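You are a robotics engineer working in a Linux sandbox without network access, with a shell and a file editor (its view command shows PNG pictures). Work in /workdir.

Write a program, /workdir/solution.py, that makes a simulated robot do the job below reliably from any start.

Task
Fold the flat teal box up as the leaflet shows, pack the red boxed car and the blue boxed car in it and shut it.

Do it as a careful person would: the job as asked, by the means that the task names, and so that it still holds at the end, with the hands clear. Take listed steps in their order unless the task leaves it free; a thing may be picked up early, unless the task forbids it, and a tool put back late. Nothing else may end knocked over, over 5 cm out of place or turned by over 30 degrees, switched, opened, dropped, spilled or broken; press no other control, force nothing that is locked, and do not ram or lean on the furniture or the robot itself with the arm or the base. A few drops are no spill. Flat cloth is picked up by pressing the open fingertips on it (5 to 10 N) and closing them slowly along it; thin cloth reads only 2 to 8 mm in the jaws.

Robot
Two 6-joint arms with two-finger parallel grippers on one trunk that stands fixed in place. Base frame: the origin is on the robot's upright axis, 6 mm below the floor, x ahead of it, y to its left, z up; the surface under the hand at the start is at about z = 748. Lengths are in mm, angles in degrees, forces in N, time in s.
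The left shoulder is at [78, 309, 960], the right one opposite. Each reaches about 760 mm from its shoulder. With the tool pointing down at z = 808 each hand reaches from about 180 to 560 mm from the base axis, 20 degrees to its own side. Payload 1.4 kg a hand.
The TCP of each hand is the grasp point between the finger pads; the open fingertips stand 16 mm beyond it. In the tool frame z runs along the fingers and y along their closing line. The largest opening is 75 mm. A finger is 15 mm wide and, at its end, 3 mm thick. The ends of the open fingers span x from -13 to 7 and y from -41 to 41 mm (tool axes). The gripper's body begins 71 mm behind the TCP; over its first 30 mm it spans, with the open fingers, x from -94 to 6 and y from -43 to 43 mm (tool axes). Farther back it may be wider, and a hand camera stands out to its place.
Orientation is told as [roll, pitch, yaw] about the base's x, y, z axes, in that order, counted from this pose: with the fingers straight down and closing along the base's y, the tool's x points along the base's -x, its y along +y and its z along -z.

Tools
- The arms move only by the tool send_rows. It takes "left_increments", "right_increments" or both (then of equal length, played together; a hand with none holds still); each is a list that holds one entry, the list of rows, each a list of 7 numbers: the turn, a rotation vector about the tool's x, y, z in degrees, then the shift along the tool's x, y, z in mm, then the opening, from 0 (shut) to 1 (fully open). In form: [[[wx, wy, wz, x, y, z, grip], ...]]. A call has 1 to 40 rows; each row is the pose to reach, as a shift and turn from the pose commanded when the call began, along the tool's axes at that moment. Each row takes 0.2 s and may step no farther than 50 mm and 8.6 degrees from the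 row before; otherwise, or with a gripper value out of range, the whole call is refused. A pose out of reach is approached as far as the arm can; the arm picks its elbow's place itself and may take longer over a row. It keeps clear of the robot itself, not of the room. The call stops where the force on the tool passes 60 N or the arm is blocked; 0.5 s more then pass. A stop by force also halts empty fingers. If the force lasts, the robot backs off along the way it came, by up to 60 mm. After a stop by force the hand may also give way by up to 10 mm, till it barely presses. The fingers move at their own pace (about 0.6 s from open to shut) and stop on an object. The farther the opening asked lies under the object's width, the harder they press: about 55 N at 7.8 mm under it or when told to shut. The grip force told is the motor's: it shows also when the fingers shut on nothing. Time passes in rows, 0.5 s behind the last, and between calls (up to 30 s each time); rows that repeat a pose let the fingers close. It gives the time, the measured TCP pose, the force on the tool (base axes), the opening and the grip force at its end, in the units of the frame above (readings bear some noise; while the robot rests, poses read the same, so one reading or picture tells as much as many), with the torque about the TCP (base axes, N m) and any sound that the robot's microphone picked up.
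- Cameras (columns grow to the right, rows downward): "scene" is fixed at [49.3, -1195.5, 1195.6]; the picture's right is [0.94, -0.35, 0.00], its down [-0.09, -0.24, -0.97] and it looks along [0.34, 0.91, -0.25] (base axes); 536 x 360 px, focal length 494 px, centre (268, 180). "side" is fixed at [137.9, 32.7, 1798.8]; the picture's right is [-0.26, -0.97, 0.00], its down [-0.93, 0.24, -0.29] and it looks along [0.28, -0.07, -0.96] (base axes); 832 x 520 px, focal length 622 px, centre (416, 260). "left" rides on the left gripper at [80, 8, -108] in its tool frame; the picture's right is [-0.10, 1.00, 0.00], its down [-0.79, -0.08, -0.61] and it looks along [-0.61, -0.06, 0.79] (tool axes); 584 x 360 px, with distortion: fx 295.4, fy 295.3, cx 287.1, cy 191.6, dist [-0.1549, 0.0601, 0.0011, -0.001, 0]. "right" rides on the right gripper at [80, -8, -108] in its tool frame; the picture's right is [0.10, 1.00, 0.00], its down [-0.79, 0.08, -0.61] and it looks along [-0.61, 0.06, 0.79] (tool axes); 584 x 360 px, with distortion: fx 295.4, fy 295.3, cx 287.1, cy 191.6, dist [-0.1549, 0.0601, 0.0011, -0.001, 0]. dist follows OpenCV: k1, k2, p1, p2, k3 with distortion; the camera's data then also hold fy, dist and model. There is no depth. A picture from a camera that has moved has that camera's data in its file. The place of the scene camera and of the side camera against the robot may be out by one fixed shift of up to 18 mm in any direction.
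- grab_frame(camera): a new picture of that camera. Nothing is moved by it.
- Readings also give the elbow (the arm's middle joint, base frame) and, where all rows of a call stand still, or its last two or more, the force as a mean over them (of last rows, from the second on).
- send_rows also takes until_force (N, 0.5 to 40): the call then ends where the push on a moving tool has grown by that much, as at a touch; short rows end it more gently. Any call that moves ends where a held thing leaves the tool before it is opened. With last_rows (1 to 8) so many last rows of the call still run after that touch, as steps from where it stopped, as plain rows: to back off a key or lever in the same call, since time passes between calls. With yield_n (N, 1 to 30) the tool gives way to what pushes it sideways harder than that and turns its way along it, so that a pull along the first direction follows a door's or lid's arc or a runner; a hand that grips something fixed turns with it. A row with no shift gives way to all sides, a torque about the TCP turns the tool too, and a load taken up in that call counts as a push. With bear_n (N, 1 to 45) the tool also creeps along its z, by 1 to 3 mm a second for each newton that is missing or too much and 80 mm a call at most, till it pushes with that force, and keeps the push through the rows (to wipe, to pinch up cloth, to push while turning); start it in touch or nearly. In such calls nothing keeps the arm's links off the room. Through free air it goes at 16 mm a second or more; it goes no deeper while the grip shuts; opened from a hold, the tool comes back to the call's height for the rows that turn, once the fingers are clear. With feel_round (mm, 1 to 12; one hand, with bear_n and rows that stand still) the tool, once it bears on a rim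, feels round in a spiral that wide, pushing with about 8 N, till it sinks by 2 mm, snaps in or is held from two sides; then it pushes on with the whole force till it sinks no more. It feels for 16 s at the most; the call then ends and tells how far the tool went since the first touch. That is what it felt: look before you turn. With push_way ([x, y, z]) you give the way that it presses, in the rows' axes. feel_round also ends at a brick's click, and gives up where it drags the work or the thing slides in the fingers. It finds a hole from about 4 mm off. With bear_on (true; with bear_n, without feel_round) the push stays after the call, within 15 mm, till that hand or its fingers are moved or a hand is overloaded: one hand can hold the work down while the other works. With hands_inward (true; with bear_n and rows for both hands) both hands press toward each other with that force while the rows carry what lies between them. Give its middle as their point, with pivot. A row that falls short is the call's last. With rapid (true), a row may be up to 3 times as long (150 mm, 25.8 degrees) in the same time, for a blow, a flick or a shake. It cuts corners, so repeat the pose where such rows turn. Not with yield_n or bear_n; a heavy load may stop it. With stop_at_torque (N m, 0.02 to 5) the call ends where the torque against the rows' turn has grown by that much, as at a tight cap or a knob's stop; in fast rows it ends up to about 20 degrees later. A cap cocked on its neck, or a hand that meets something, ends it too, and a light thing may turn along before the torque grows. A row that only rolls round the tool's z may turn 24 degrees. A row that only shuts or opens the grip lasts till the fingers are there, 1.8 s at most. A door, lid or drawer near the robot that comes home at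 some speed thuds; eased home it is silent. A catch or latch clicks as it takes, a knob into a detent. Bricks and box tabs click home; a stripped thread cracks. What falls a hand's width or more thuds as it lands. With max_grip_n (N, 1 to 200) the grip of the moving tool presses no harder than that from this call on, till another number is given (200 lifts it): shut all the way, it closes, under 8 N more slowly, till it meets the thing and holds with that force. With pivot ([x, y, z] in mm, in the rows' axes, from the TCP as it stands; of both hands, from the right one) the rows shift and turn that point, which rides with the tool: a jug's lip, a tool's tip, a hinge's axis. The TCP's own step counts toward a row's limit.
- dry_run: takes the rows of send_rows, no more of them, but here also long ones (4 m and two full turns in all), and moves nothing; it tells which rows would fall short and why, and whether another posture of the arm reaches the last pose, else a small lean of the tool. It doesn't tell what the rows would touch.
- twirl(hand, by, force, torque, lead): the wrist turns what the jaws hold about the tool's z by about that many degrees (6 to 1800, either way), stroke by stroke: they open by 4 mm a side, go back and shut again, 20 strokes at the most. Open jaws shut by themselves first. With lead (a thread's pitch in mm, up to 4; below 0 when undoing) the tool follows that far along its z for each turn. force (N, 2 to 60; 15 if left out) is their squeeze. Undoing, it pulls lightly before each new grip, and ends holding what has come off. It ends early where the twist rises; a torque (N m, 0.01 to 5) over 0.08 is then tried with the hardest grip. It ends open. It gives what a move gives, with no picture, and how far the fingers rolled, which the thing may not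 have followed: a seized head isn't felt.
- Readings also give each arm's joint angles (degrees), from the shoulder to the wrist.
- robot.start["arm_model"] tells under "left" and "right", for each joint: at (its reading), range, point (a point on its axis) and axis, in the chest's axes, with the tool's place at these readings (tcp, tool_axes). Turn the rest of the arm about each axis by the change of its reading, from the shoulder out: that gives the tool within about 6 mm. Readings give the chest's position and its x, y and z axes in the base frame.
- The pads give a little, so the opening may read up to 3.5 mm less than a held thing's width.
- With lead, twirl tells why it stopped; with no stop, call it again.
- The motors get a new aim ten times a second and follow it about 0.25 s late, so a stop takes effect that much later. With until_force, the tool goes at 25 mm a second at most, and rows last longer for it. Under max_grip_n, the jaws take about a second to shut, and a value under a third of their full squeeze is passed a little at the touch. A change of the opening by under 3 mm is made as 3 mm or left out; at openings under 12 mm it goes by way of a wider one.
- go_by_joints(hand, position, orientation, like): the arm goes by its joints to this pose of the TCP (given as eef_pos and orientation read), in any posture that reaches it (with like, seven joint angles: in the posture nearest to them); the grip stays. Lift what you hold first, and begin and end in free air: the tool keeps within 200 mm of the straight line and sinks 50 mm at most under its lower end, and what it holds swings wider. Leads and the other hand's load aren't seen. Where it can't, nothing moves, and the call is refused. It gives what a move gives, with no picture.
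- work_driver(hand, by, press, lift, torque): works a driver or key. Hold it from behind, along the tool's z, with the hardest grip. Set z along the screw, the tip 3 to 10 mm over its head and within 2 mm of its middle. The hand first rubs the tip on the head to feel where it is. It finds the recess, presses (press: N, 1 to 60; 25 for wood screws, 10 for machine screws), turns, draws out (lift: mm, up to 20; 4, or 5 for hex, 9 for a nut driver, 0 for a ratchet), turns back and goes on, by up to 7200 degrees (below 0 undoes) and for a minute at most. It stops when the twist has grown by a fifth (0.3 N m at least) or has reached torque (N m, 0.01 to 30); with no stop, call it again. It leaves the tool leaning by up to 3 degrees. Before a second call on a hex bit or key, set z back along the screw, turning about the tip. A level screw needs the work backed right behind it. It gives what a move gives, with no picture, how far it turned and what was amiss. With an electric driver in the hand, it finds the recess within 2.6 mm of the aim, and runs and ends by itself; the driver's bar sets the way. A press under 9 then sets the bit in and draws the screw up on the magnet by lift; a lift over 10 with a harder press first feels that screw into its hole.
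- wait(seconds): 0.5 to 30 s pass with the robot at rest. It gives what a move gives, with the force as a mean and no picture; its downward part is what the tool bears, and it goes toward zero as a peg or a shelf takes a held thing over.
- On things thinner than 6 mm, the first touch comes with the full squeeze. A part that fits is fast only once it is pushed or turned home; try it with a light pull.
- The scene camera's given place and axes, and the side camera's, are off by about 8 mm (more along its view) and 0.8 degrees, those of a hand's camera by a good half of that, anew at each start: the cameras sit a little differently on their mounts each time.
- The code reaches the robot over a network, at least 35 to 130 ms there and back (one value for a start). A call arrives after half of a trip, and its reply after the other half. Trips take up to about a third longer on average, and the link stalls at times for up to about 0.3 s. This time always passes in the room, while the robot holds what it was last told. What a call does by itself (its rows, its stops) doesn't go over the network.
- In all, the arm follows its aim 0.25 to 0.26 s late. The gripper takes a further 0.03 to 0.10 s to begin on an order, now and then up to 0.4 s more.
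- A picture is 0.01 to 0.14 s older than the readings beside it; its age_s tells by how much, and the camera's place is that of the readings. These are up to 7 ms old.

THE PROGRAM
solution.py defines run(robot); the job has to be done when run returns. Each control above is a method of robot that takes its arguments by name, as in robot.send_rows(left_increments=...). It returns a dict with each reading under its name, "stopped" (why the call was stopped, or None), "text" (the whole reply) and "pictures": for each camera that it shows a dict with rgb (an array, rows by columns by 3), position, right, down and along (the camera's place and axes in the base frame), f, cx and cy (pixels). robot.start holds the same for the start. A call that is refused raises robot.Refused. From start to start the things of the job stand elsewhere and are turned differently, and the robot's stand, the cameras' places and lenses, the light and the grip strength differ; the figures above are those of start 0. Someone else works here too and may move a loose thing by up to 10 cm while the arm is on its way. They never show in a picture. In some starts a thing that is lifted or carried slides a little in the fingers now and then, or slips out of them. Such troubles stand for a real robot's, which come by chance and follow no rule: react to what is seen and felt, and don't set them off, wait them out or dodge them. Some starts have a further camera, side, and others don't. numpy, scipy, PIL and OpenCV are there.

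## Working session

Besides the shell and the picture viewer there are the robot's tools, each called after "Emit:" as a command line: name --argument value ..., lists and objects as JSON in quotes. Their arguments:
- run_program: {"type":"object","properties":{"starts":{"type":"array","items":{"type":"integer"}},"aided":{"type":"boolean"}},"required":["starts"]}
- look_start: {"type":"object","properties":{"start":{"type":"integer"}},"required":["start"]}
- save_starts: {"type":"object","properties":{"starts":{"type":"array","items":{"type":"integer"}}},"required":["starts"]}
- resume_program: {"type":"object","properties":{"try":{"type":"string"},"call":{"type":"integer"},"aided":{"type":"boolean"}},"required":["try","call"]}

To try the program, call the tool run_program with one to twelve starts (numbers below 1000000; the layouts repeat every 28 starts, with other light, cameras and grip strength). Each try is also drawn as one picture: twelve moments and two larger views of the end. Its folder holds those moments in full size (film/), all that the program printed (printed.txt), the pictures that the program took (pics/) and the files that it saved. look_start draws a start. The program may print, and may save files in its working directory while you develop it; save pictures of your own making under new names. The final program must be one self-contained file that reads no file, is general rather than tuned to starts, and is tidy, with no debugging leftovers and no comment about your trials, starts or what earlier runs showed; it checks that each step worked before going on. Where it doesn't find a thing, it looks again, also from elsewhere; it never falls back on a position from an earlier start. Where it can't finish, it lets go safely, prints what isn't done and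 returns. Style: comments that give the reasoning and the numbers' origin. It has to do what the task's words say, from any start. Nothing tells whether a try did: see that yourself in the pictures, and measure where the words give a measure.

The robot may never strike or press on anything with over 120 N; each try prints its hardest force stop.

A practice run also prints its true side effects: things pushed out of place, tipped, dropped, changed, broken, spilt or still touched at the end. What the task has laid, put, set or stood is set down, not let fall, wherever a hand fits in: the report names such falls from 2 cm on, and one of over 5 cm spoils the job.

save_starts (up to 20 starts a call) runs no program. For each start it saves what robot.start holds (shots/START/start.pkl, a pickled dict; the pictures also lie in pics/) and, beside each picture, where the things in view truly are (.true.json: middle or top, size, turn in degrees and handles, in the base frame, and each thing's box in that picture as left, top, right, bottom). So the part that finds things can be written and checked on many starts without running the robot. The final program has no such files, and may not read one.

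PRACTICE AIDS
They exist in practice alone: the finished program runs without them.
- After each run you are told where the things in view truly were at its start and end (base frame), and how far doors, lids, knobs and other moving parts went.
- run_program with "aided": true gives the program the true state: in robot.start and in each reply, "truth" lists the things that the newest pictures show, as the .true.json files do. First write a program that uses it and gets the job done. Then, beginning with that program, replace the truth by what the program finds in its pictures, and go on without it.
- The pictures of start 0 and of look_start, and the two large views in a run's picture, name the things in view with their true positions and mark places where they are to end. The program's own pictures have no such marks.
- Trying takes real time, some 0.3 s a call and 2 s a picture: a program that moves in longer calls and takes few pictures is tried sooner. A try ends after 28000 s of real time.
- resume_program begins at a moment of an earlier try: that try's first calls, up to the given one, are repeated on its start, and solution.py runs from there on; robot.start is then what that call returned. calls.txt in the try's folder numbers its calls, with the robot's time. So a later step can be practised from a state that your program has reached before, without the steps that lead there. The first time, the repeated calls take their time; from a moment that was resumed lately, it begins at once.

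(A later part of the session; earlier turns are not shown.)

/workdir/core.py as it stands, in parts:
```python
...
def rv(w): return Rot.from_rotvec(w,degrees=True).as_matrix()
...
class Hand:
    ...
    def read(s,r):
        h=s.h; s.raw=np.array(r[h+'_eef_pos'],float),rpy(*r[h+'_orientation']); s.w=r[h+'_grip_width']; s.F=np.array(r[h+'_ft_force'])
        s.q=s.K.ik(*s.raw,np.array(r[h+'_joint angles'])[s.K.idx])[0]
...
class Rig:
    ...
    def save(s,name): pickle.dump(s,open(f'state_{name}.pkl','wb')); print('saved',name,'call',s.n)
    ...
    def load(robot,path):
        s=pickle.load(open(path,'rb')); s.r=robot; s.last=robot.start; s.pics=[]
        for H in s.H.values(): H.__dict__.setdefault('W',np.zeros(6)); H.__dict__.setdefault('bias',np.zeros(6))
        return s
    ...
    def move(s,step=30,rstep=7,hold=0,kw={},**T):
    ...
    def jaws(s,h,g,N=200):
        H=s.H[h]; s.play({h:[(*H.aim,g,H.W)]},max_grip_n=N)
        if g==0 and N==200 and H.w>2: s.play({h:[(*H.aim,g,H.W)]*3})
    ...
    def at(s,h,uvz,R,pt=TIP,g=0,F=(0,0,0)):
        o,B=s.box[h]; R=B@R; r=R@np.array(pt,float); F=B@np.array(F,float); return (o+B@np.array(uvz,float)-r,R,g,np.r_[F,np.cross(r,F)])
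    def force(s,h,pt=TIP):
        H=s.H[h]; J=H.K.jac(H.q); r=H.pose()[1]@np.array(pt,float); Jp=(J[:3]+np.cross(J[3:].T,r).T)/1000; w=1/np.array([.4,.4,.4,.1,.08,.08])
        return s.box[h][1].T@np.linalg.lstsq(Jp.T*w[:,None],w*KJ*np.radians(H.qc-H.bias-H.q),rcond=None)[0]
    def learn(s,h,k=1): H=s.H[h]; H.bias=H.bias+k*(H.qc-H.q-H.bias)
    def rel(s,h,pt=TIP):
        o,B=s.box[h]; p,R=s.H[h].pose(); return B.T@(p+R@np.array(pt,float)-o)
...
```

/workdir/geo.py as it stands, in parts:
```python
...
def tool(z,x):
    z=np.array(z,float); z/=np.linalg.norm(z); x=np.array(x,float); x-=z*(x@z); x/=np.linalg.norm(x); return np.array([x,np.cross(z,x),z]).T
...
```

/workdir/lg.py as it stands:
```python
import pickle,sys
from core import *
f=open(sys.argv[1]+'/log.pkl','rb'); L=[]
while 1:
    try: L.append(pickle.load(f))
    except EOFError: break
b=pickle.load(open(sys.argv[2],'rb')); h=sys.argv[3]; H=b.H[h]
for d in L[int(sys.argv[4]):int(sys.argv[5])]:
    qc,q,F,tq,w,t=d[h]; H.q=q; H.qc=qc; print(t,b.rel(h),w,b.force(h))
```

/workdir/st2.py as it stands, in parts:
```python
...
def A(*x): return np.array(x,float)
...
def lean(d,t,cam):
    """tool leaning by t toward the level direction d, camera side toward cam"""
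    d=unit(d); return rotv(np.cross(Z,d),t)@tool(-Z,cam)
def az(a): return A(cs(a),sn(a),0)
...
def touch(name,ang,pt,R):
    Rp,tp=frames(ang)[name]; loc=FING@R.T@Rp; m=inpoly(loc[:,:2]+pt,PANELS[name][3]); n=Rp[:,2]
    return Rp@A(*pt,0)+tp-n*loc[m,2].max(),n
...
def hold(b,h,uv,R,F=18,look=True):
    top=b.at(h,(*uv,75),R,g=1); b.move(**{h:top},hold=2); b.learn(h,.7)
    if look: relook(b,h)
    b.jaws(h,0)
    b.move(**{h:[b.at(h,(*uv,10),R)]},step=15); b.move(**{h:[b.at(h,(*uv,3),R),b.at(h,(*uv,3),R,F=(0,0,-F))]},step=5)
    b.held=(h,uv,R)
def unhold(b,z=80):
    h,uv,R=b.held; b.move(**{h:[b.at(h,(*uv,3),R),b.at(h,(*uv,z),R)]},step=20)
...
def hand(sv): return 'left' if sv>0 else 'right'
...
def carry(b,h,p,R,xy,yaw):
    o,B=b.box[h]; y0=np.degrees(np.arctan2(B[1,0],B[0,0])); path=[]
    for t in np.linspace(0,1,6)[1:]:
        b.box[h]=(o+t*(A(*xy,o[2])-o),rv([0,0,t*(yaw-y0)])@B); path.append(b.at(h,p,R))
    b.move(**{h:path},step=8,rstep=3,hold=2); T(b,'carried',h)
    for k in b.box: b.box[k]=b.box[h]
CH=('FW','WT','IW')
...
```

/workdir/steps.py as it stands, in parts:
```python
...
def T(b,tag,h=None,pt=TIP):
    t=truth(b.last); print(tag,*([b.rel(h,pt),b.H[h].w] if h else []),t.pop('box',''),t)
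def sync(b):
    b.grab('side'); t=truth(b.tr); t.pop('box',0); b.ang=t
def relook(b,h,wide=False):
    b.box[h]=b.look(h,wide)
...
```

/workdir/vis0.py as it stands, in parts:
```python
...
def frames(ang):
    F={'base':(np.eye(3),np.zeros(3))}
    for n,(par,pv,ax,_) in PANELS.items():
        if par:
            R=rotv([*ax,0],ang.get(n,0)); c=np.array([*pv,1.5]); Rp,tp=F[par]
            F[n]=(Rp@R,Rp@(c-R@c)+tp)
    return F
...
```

Emit:
resume_program --try "022_start6" --call 209 --aided true

```text
start 6: the program ran to its end; ended at 420 s after 24 calls; force stops 0; side effects: car box is still touched; car box front is still touched; car box inner is still touched; picture: runs/024_start6/film.png
truly, at the start (base frame, mm): flat teal box middle [438.0, -33.0, 737.0], turned -83.0 degrees; boxed car middle [379.0, 178.0, 750.0], turned -63.0 degrees; flat teal box inside top [440.0, -33.0, 738.0], turned -83.0 degrees; boxed car middle [303.0, -311.0, 751.0], turned -69.0 degrees; carburetor middle [279.0, -494.0, 747.0], turned -96.0 degrees; block battery middle [338.0, 425.0, 745.0], turned -96.0 degrees; knurled top nut middle [337.0, 501.0, 746.0], turned 174.0 degrees; battery cover middle [329.0, 346.0, 747.0], turned -96.0 degrees; crank pulley middle [293.0, -415.0, 744.0], turned -96.0 degrees; square mast middle [473.0, 370.0, 815.0], turned -96.0 degrees; white lamp pod middle [344.0, 591.0, 747.0], turned -96.0 degrees; finned valve cover middle [388.0, -506.0, 745.0], turned -96.0 degrees; intake manifold middle [402.0, -427.0, 746.0], turned -96.0 degrees; start tree base middle [487.0, 539.0, 754.0], turned -96.0 degrees; model engine leaflet middle [551.0, -656.0, 868.0], turned -96.0 degrees
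truly, at the end (base frame, mm): flat teal box middle [356.0, 39.0, 737.0], turned -133.0 degrees; boxed car middle [487.0, 216.0, 750.0], turned 0.0 degrees; flat teal box inside top [358.0, 38.0, 738.0], turned -133.0 degrees; boxed car middle [303.0, -311.0, 751.0], turned -69.0 degrees; flat teal box wall top middle [318.0, 75.0, 775.0], turned to 114.9 degrees (shut 90.0, open 0.0); flat teal box front wall middle [311.0, 81.0, 757.0], turned to 110.2 degrees (shut 90.0, open 0.0); flat teal box inner wall middle [330.0, 63.0, 756.0], turned to 3.5 degrees (shut 90.0, open 0.0); flat teal box back wall middle [423.0, -22.0, 737.0], turned to 0.0 degrees (shut 90.0, open 0.0); flat teal box left front ear middle [386.0, 129.0, 757.0], turned to 168.6 degrees (shut 90.0, open 0.0); flat teal box right side middle [296.0, -26.0, 754.0], turned to 53.0 degrees (shut 90.0, open 0.0); flat teal box right back ear middle [362.0, -87.0, 754.0], turned to 0.4 degrees (shut 90.0, open 0.0); flat teal box left side middle [418.0, 106.0, 754.0], turned to 51.0 degrees (shut 90.0, open 0.0); flat teal box right front ear middle [270.0, 3.0, 757.0], turned to 169.1 degrees (shut 90.0, open 0.0); flat teal box left back ear middle [483.0, 44.0, 753.0], turned to 0.3 degrees (shut 90.0, open 0.0); flat teal box lid middle [486.0, -80.0, 737.0], turned to -0.0 degrees (shut 90.0, open 0.0); flat teal box right lid wing middle [428.0, -147.0, 737.0], turned to 0.1 degrees (shut 90.0, open 0.0)
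truly, parts that move: flat teal box right side turns from 90 (shut) to 0 (open) degrees: 62.4 at the start, 50.4 to 62.4 on the way, 53 at the end; flat teal box back wall turns from 90 (shut) to 0 (open) degrees: 0 at the start, 0 to 0 on the way, 0 at the end; flat teal box left front ear turns from 90 (shut) to 0 (open) degrees: 81.8 at the start, 81.8 to 169.9 on the way, 168.6 at the end; flat teal box right back ear turns from 90 (shut) to 0 (open) degrees: 0.4 at the start, 0.4 to 0.4 on the way, 0.4 at the end; flat teal box right front ear turns from 90 (shut) to 0 (open) degrees: 80.4 at the start, 80.4 to 170 on the way, 169.1 at the end; flat teal box inner wall turns from 90 (shut) to 0 (open) degrees: 1.4 at the start, -0.2 to 12.5 on the way, 3.5 at the end; flat teal box front wall turns from 90 (shut) to 0 (open) degrees: 50.8 at the start, 50.7 to 117.4 on the way, 110.2 at the end; flat teal box left side turns from 90 (shut) to 0 (open) degrees: 59.1 at the start, 50.2 to 59.1 on the way, 51 at the end
look left 103 167 d [-2.3 -4.5 -2.1] [ 0.4 -0.3 -1.1]
(50.8, 1, 1) [-129.5   12.    58.2] [-129.5   13.6   57.2] 0.0 [356.0, 39.0, 737.0, -43.0, 0] {'IW': 1.4, 'WT': 1.4, 'FW': 50.7, 'RS': 62.4, 'LFE': 81.8, 'RFE': 80.4, 'LS': 59.1}
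(70, 9, 8) [-90.6  12.   80.3] [-89.1  14.3  80.9] 0.0 [356.0, 39.0, 737.0, -43.0, 0] {'IW': 2.0, 'WT': 2.5, 'RS': 62.4, 'FW': 77.3, 'LFE': 82.3, 'RFE': 82.9, 'LS': 59.1}
(81, 20, 18) [-62.3  12.   80.5] [-61.8  14.7  80.2] 0.0 [356.0, 39.0, 737.0, -43.0, 0] {'IW': 3.7, 'WT': 5.0, 'FW': 95.8, 'RS': 62.4, 'LFE': 100.7, 'RFE': 102.0, 'LS': 59.1}
(84, 35, 30) [-44.5  12.   69.7] [-42.3  14.6  73.1] 0.0 [356.0, 39.0, 737.0, -43.0, 0] {'IW': 11.7, 'WT': 14.1, 'FW': 104.6, 'RS': 60.6, 'LFE': 124.5, 'RFE': 127.5, 'LS': 57.8}
(82, 52, 46) [-38.2  12.   51.7] [-28.2  14.8  58.1] 0.0 [356.0, 39.0, 737.0, -43.0, 0] {'IW': 12.5, 'WT': 37.3, 'FW': 110.7, 'LFE': 142.2, 'RS': 58.7, 'LS': 56.3, 'RFE': 146.3}
opened [-27.5  16.1  55.8] 56.5 [356.0, 39.0, 737.0, -43.0, 0] {'WT': 45.4, 'IW': 8.9, 'FW': 109.3, 'LFE': 140.4, 'RS': 55.6, 'RFE': 140.6, 'LS': 55.0}
(90, 55, 50) [-31.7  12.   42.7] 40 [-22.1  14.6  49.6] 40.1 [356.0, 39.0, 737.0, -43.0, 0] {'WT': 50.8, 'IW': 9.4, 'FW': 113.3, 'LFE': 150.9, 'RS': 55.5, 'LS': 55.0, 'RFE': 151.7}
(90, 62, 62) [-34.9  12.   32. ] 36 [-23.1  14.6  44.9] 37.4 [356.0, 39.0, 737.0, -43.0, 0] {'WT': 56.9, 'IW': 10.0, 'FW': 114.5, 'LFE': 153.5, 'RS': 54.2, 'LS': 54.0, 'RFE': 153.6}
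(90, 68, 75) [-41.2  12.   23.1] 29 [-28.5  14.7  39.1] 29.9 [356.0, 39.0, 737.0, -43.0, 0] {'WT': 66.7, 'IW': 10.6, 'FW': 116.5, 'LFE': 158.2, 'RS': 52.0, 'LS': 51.8, 'RFE': 158.3}
(90, 70, 88) [-48.   12.   18.1] 22 [-35.2  14.3  35.5] 22.7 [356.0, 39.0, 737.0, -43.0, 0] {'WT': 83.3, 'IW': 7.8, 'FW': 117.4, 'LFE': 165.8, 'RS': 50.8, 'LS': 50.6, 'RFE': 165.8}
(90, 72, 98) [-54.2  12.   15.5] 15 [-41.4  14.   33.8] 16.6 [356.0, 39.0, 737.0, -43.0, 0] {'WT': 102.3, 'FW': 117.4, 'IW': 5.7, 'LFE': 169.9, 'RS': 50.4, 'LS': 50.2, 'RFE': 170.0}
shut [-41.5  14.3  33.9] 15.5 [356.0, 39.0, 737.0, -43.0, 0] {'WT': 107.6, 'FW': 117.3, 'LFE': 169.9, 'RS': 50.4, 'LS': 50.2, 'RFE': 169.9}
saved f2 call 232
eased [-53.6  14.1  31.4] 20.0 [356.0, 39.0, 737.0, -43.0, 0] {'WT': 114.9, 'FW': 110.2, 'IW': 3.5, 'LFE': 168.6, 'RS': 53.0, 'LS': 51.0, 'RFE': 169.1}
```

View /workdir/runs/024_start6/film.png

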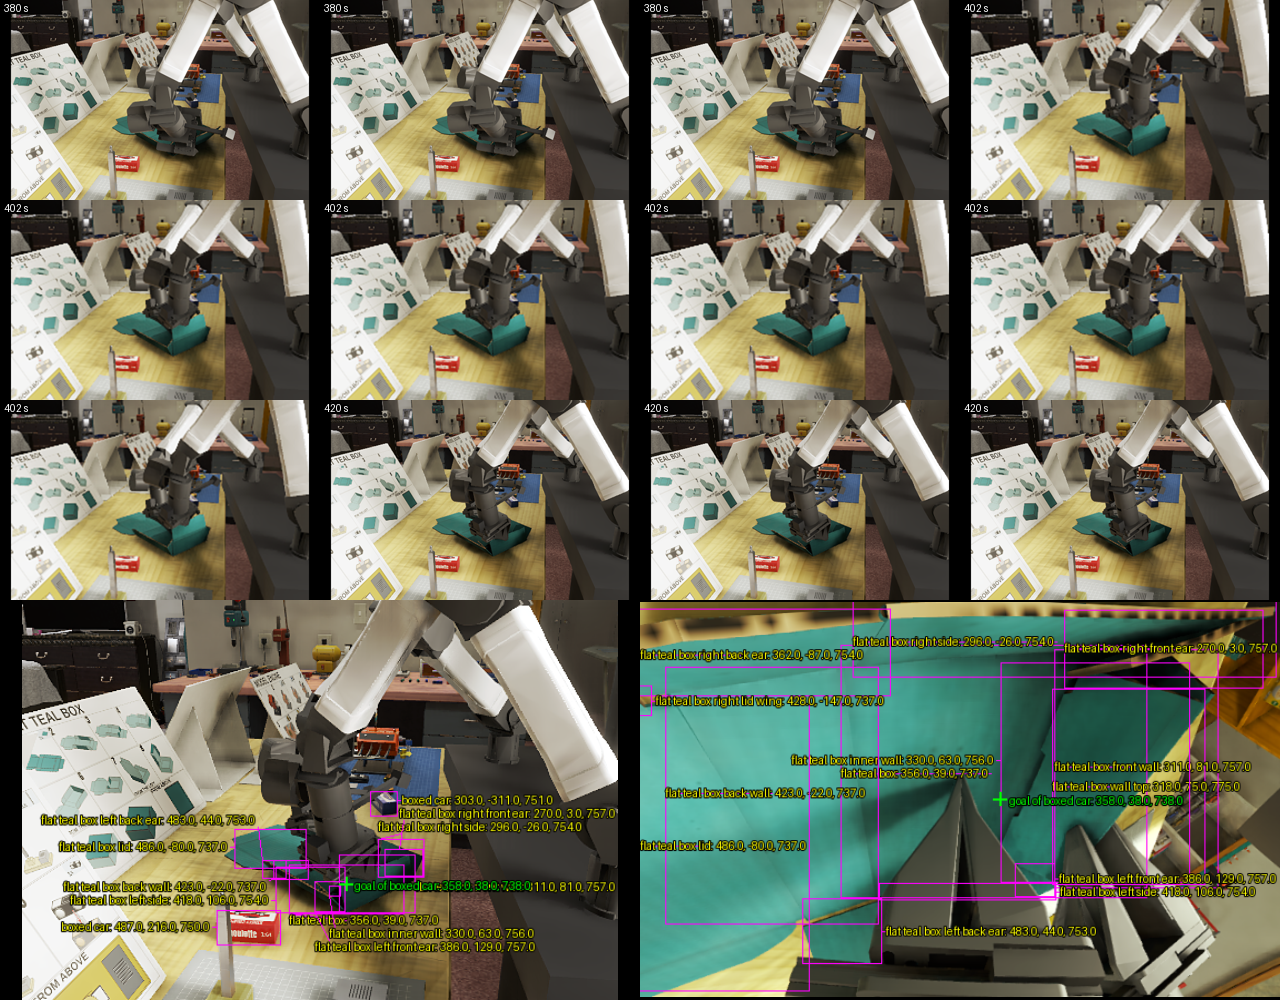

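```bash
cd /workdir && python3 lg.py runs/024_start6 runs/024_start6/state_f2.pkl left 0 30; grep -E "^\(|held|under|free" runs/022_start6/printed.txt | cut -c1-230; ls runs/024_start6/film
```

```text
384.9 [-126.3   82.9   94.8] 74.5 [-0.5  0.8  0.9]
385.6 [-126.3   82.9   94.8] 74.5 [-0.5  0.8  0.9]
388.4 [-126.3   82.9   94.8] 74.5 [-0.5  0.8  0.9]
391.7 [-152.8   21.8  101.7] 74.5 [ 0.   0.1 -0.1]
393.1 [-152.1   23.4  101.9] 0.0 [-0.  -0.  -0.3]
393.9 [-155.5   12.    98.1] 0.0 [-0.   0.1 -0.1]
395.7 [-144.9   13.8   39.5] 0.0 [ 1.3 -1.6 -2.6]
397.5 [-129.5   13.6   57.2] 0.0 [-0.1  0.   0.3]
399.9 [-89.1  14.3  80.9] 0.0 [ 0.9 -0.4 -0.3]
401.7 [-61.8  14.7  80.2] 0.0 [ 1.5 -0.4 -0.9]
403.3 [-42.3  14.6  73.1] 0.0 [ 1.4 -1.  -3.8]
404.9 [-28.2  14.8  58.1] 0.0 [-0.9 -1.  -5. ]
405.7 [-28.3  14.7  57.1] 0.0 [-0.9 -0.8 -4.9]
407.9 [-53.3  15.8  51.5] 56.5 [-1.9 -0.  -1.7]
409.9 [-53.4  16.   45.2] 56.5 [-2.4  0.2 -1.9]
411.6 [-41.6  14.5  41.6] 40.1 [ 0.7 -0.2 -4.9]
413.0 [-41.9  14.5  39. ] 37.4 [ 0.6 -1.4 -7.8]
414.4 [-44.2  14.6  35.9] 29.9 [-0.1 -2.2 -8.8]
415.6 [-47.5  14.2  34.1] 22.7 [-0.8 -2.4 -8.9]
416.8 [-50.7  14.   33.3] 16.6 [-1.1 -2.6 -8.7]
418.5 [-50.2  14.2  33.3] 15.5 [-0.3 -3.  -9. ]
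420.4 [-53.6  14.1  31.4] 20.0 [-0.1 -2.8 -8.4]
under [-142.1   56.4    4.9] 74.5 [362.0, 38.0, 750.0, -43.0, 9] {'RS': 63.7, 'LFE': 81.8, 'RFE': 80.3, 'RBE': 0.5, 'BW': 4.9, 'LS': 60.2, 'LID': 3.8}
held [357.0, 39.0, 737.0, -43.0, 0] {'IW': 3.4, 'WT': 4.2, 'LFE': 81.6, 'RS': 64.5, 'FW': 9.0, 'RFE': 80.2, 'LS': 60.2}
(25, 8, 5) [-139.7   52.    34.2] [-133.6   58.1   30.4] 74.7 [357.0, 39.0, 737.0, -43.0, 0] {'IW': 3.3, 'RS': 64.5, 'LFE': 81.6, 'WT': 4.3, 'FW': 32.1, 'RFE': 80.2, 'LS': 60.2}
(42, 17, 12) [-120.4   52.    59.4] [-115.3   59.2   54.3] 74.7 [357.0, 39.0, 737.0, -43.0, 0] {'IW': 3.3, 'RS': 64.5, 'LFE': 81.6, 'WT': 4.2, 'FW': 56.5, 'RFE': 80.2, 'LS': 60.2}
(58, 25, 20) [-93.8  52.   72.9] [-92.2  59.9  67.5] 74.7 [357.0, 39.0, 737.0, -43.0, 0] {'IW': 3.3, 'RS': 64.5, 'LFE': 82.3, 'WT': 4.2, 'FW': 76.9, 'RFE': 83.1, 'LS': 60.2}
(72, 32, 27) [-68.4  52.   74.4] [-70.2  57.2  70.3] 74.5 [357.0, 39.0, 737.0, -43.0, 0] {'IW': 3.3, 'RS': 64.5, 'LFE': 97.6, 'WT': 4.6, 'FW': 94.0, 'RFE': 98.7, 'LS': 60.2}
(84, 38, 32) [-48.7  52.   68.7] [-59.3  51.2  65.4] 74.5 [357.0, 39.0, 737.0, -43.0, 0] {'IW': 5.7, 'RS': 63.0, 'WT': 8.9, 'LFE': 115.3, 'RFE': 120.6, 'FW': 101.4, 'LS': 59.5}
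free [357.0, 39.0, 737.0, -43.0, 0] {'RS': 62.4, 'LFE': 81.8, 'RFE': 80.4, 'IW': 1.4, 'FW': 50.8, 'LS': 59.1, 'WT': 1.4}
00_380s.png
01_380s.png
02_380s.png
03_402s.png
04_402s.png
05_402s.png
06_402s.png
07_402s.png
08_402s.png
09_420s.png
10_420s.png
11_420s.png
```

```bash
cd /workdir && cat geo.py && cat > st3.py <<'E'
from st2 import *
def wallpose(sv,ph,u,beta,a=14):
    w='LS' if sv>0 else 'RS'; Rp,tp=frames({w:ph})[w]
    return Rp@A(u,sv*(76.5+a),1.5)+tp, lean(sv*V,90-ph,-U)@rv([0,-beta,0]) if 0 else rv([-sv*(90-ph),0,0])@rv([0,beta,0])@tool(-Z,-U)
def pinch(b,h,sv,u,beta,N=50):
    p,R=wallpose(sv,b.ang['LS' if sv>0 else 'RS'],u,beta); up=-R[:,2]
    b.move(**{h:b.at(h,p+up*70,R,g=1)},hold=2); b.learn(h,.7); relook(b,h,True)
    b.move(**{h:[b.at(h,p+up*45,R,g=.4),b.at(h,p,R,g=.4)]},step=12,kw=dict(max_grip_n=200)); b.jaws(h,0,N); b.move(**{h:b.at(h,p,R)},hold=2); T(b,'pinched',h)
    return p,R
def frontB(b,u=25,beta=20):
    RB=lean(az(120),52,az(210)); side=1 if (RB@V)[2]<0 else -1; lo=(0,side*37.5,16)
    P=lambda p,R=RB,F=(0,0,0):b.at('left',p,R,lo,1,F)
    b.move(left=b.at('left',(0,150,110),lean(V,20,-U)))
    p,R=pinch(b,'right',-1,u,beta); carry(b,'right',p,R,(368,35),-45)
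    b.move(left=P((-140,105,65)),hold=2); b.learn('left',.7); relook(b,'left',True)
    Q=lambda a:b.at('right',A(69,0,0)+rv([0,a,0])@(p-A(69,0,0)),rv([0,a,0])@R)
    b.move(right=Q(10),step=6,rstep=3,hold=1); T(b,'tipped','right')
    b.move(left=[P((-140,95,8)),P((-140,56,6))],step=10,hold=1); T(b,'under','left',lo)
    b.move(right=Q(0),step=4,rstep=2,hold=1); T(b,'down','right')
    b.move(right=[b.at('right',*wallpose(-1,a,u,beta),F=(0,0,-8)) for a in np.linspace(b.ang['RS'],95,5)],rstep=4,hold=2); T(b,'upright','right')
    for a in ((25,4,3),(50,4,3),(75,4,3),(88,6,5),(92,12,10)):
        Rp,tp=frames(dict(zip(CH,a)))['IW']; t=Rp@A(-146,52,-6)+tp
        b.move(left=P(t,F=Rp[:,2]*2),step=8,hold=1); T(b,f'{a} {t}','left',lo)
    for a in ((58,4,3),(25,4,3)):
        Rp,tp=frames(dict(zip(CH,a)))['IW']; t=Rp@A(-146,52,-6)+tp; b.move(left=P(t),step=10)
    b.move(left=[P(t+A(0,50,0)),P(t+A(0,50,30))],step=15); T(b,'free'); sync(b); b.save('f1')
def roll(b,v0=0,cam=V):
    h='left'; R=lambda l:rv([0,-l,0])@lean(V,15,cam); side=1 if R(0)[0,1]>0 else -1
    def P(t,l,w=0,F=(0,0,0),g=None): return b.at(h,t,R(l),(0,side*(w/2+1)*(w>0),16),w/75 if g is None else g,F)
    def C(a,l,r=32): return touch('IW',dict(zip(CH,a)),(-118.8-r,v0),R(l))
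    def face(a,r=32):
        Rp,tp=frames(dict(zip(CH,a)))['IW']; return Rp@A(-118.8-r,v0,-1.2)+tp,Rp[:,2]
    f0=b.ang.get('FW',45); t0=C((f0-12,0,0),20)[0]
    b.move(left=[b.at(h,(-150,110,110),lean(az(150),25,az(240)),g=1),b.at(h,(-150,60,110),lean(az(150),20,az(170)),g=1),P(t0+A(-10,10,60),15,g=1)],hold=2); b.learn(h,.7); relook(b,h,True)
    b.jaws(h,0); b.move(left=P(t0+A(-10,0,60),15)); b.move(left=P(t0,20),step=12)
    for a,l in (((f0,1,1),20),((70,3,2),20),((90,8,6),20),((90,25,15),18),((90,45,20),10),((90,60,30),0)):
        t,n=C(a,l); b.move(left=P(t,l,F=n*np.interp(sum(a),[50,100,130,180],[0,2,4,5])),step=6,hold=1); T(b,f'{a} {t}',h)
    t,n=face(a); b.move(left=P(t,-2,F=n*5)); b.move(left=[P(t,-2,w,n*5) for w in range(8,57,8)],hold=1); b.move(left=P(t,20,56,n*5),rstep=4,hold=1); T(b,'opened',h,(0,side*28,16))
    for a,l in (((90,70,35),20),((90,78,46),14),((90,82,61),8),((90,82,76),3),((90,82,88),0)):
        t,n=face(a); w=(t[0]+70.5)/cs(l)-1; b.move(left=P(t,l,w,n*5+U*3),step=5,hold=2); T(b,f'{a} {t} {w:.0f}',h,(0,side*(b.L.w/2+1),16))
    b.move(left=P(A(-59.5,v0,13),0,10,g=0),step=4,hold=5,kw=dict(max_grip_n=30)); T(b,'shut',h,(0,side*(b.L.w/2+1),16)); b.save('f2')
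    b.move(left=P(A(-55,v0,13),0,20),hold=3); T(b,'eased',h)
E
sed -i 's/lean(sv\*V,90-ph,-U)@rv(\[0,-beta,0\]) if 0 else //' st3.py
cat > solution.py <<'E'
import sys; sys.path.insert(0,'/workdir')
from st3 import *
def run(robot):
    b=Rig.load(robot,'/workdir/runs/021_start6/state_ears.pkl'); sync(b)
    frontB(b); roll(b)
E
python3 dry.py
```

```text
from core import *
from scipy.spatial import cKDTree
ST=pickle.load(open('/workdir/shots/6/start.pkl','rb')); KK={h:Kin(ST,h) for h in('left','right')}
def tool(z,x):
    z=np.array(z,float); z/=np.linalg.norm(z); x=np.array(x,float); x-=z*(x@z); x/=np.linalg.norm(x); return np.array([x,np.cross(z,x),z]).T
def grid(*r,s=6): return np.stack(np.meshgrid(*[np.linspace(a,b,max(2,int((b-a)/s)+1)) for a,b in r]),-1).reshape(-1,3)
def cloud(h,w):
    sg=1 if h=='left' else -1; F=[]
    for z in np.arange(16,-62,-4.):
        x0=np.interp(-z,[-16,0,20,35,52],[-5,-20,-40,-55,-94]); t=np.interp(-z,[-16,0,20,40,55],[2.2,5,11,19,27])
        for x in np.linspace(x0,6,max(2,int((6-x0)/6))):
            for s in(-1,1): F+=[(x,s*(w/2+.5),z),(x,s*min(w/2+.5+t,max(45,w/2+8)),z)]
    body=grid((-94,6),(-45,45),(-85,-62),s=10)
    cyl=[(-44.5+29*np.cos(a),29*np.sin(a),z) for a in np.linspace(0,6.28,16) for z in range(-200,-84,10)]
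    cam=np.r_[grid((73,103),(8*sg-12,8*sg+12),(-135,-105),s=10),np.linspace((-15,0,-150),(80,8*sg,-130),12)]
    return np.array(F),np.r_[body,cyl,cam]
SPH=np.array([v for v in grid((-1,1),(-1,1),(-1,1),s=1) if v.any()]); SPH/=np.linalg.norm(SPH,axis=1)[:,None]
def arm(h,q,w):
    p,R,P,A=KK[h].fk(q,True); f,b=cloud(h,w)
    return f@R.T+p,np.concatenate([b@R.T+p]+[c+SPH*r for c,r in[(P[4],36),(P[3],40)]+[(P[3]+(P[2]-P[3])*t,32) for t in(.2,.4,.6,.8,1)]])
def slab(P):
    d=np.c_[P[:,0]-168,np.abs(P[:,1])-440,np.abs(P[:,2]-876)-17]; return (np.linalg.norm(np.maximum(d,0),axis=1)+np.minimum(d.max(1),0)).min()
def ik(h,p,R,q0=None):
    best=None
    for q in ([q0] if q0 is not None else [])+[np.array([np.degrees(np.arctan2(p[1]-KK[h].pt[0][1],p[0]-60)),30,90,40,90,r]) for r in(-70,70)]:
        q,e,m=KK[h].ik(p,R,q); q[5]=(q[5]+180)%360-180; m=np.minimum(q-KK[h].rng[:,0],KK[h].rng[:,1]-q).min()
        if e>1: m=-99
        if best is None or m>best[1]: best=(q,m)
        if m>0: break
    return best
def chk(h,c,yaw,tip,R,w=0,zt=738,q0=None):
    B=rv([0,0,yaw]); Rw=B@R; p=np.array([*c,zt])+B@np.array(tip,float)-Rw@TIP
    q,m=ik(h,p,Rw,q0)
    return q,m,slab(np.concatenate(arm(h,q,w)))
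(5, 34) left k28/31 tip[-156.   10.   93.] q[  33.   -8.  146.   35.   72. -109.] e0 m9 shelf2 hands102 table153
(5, 35) left k4/6 tip[-148.    0.   43.] q[  36.    1.  155.   12.   72. -106.] e0 m12 shelf-10 hands107 table98
(5, 37) left k0/5 tip[-143.    0.   38.] q[  36.    3.  155.    9.   71. -106.] e0 m12 shelf-8 hands105 table92
(5, 38) left k7/8 tip[-60.  -0.  52.] q[  40.   31.  109.   50.   75. -102.] e0 m16 shelf75 hands2 table124
(5, 40) left k3/4 tip[-53.   0.  26.] q[  39.   25.  129.   21.   73. -103.] e0 m15 shelf64 hands14 table87
dry done
```

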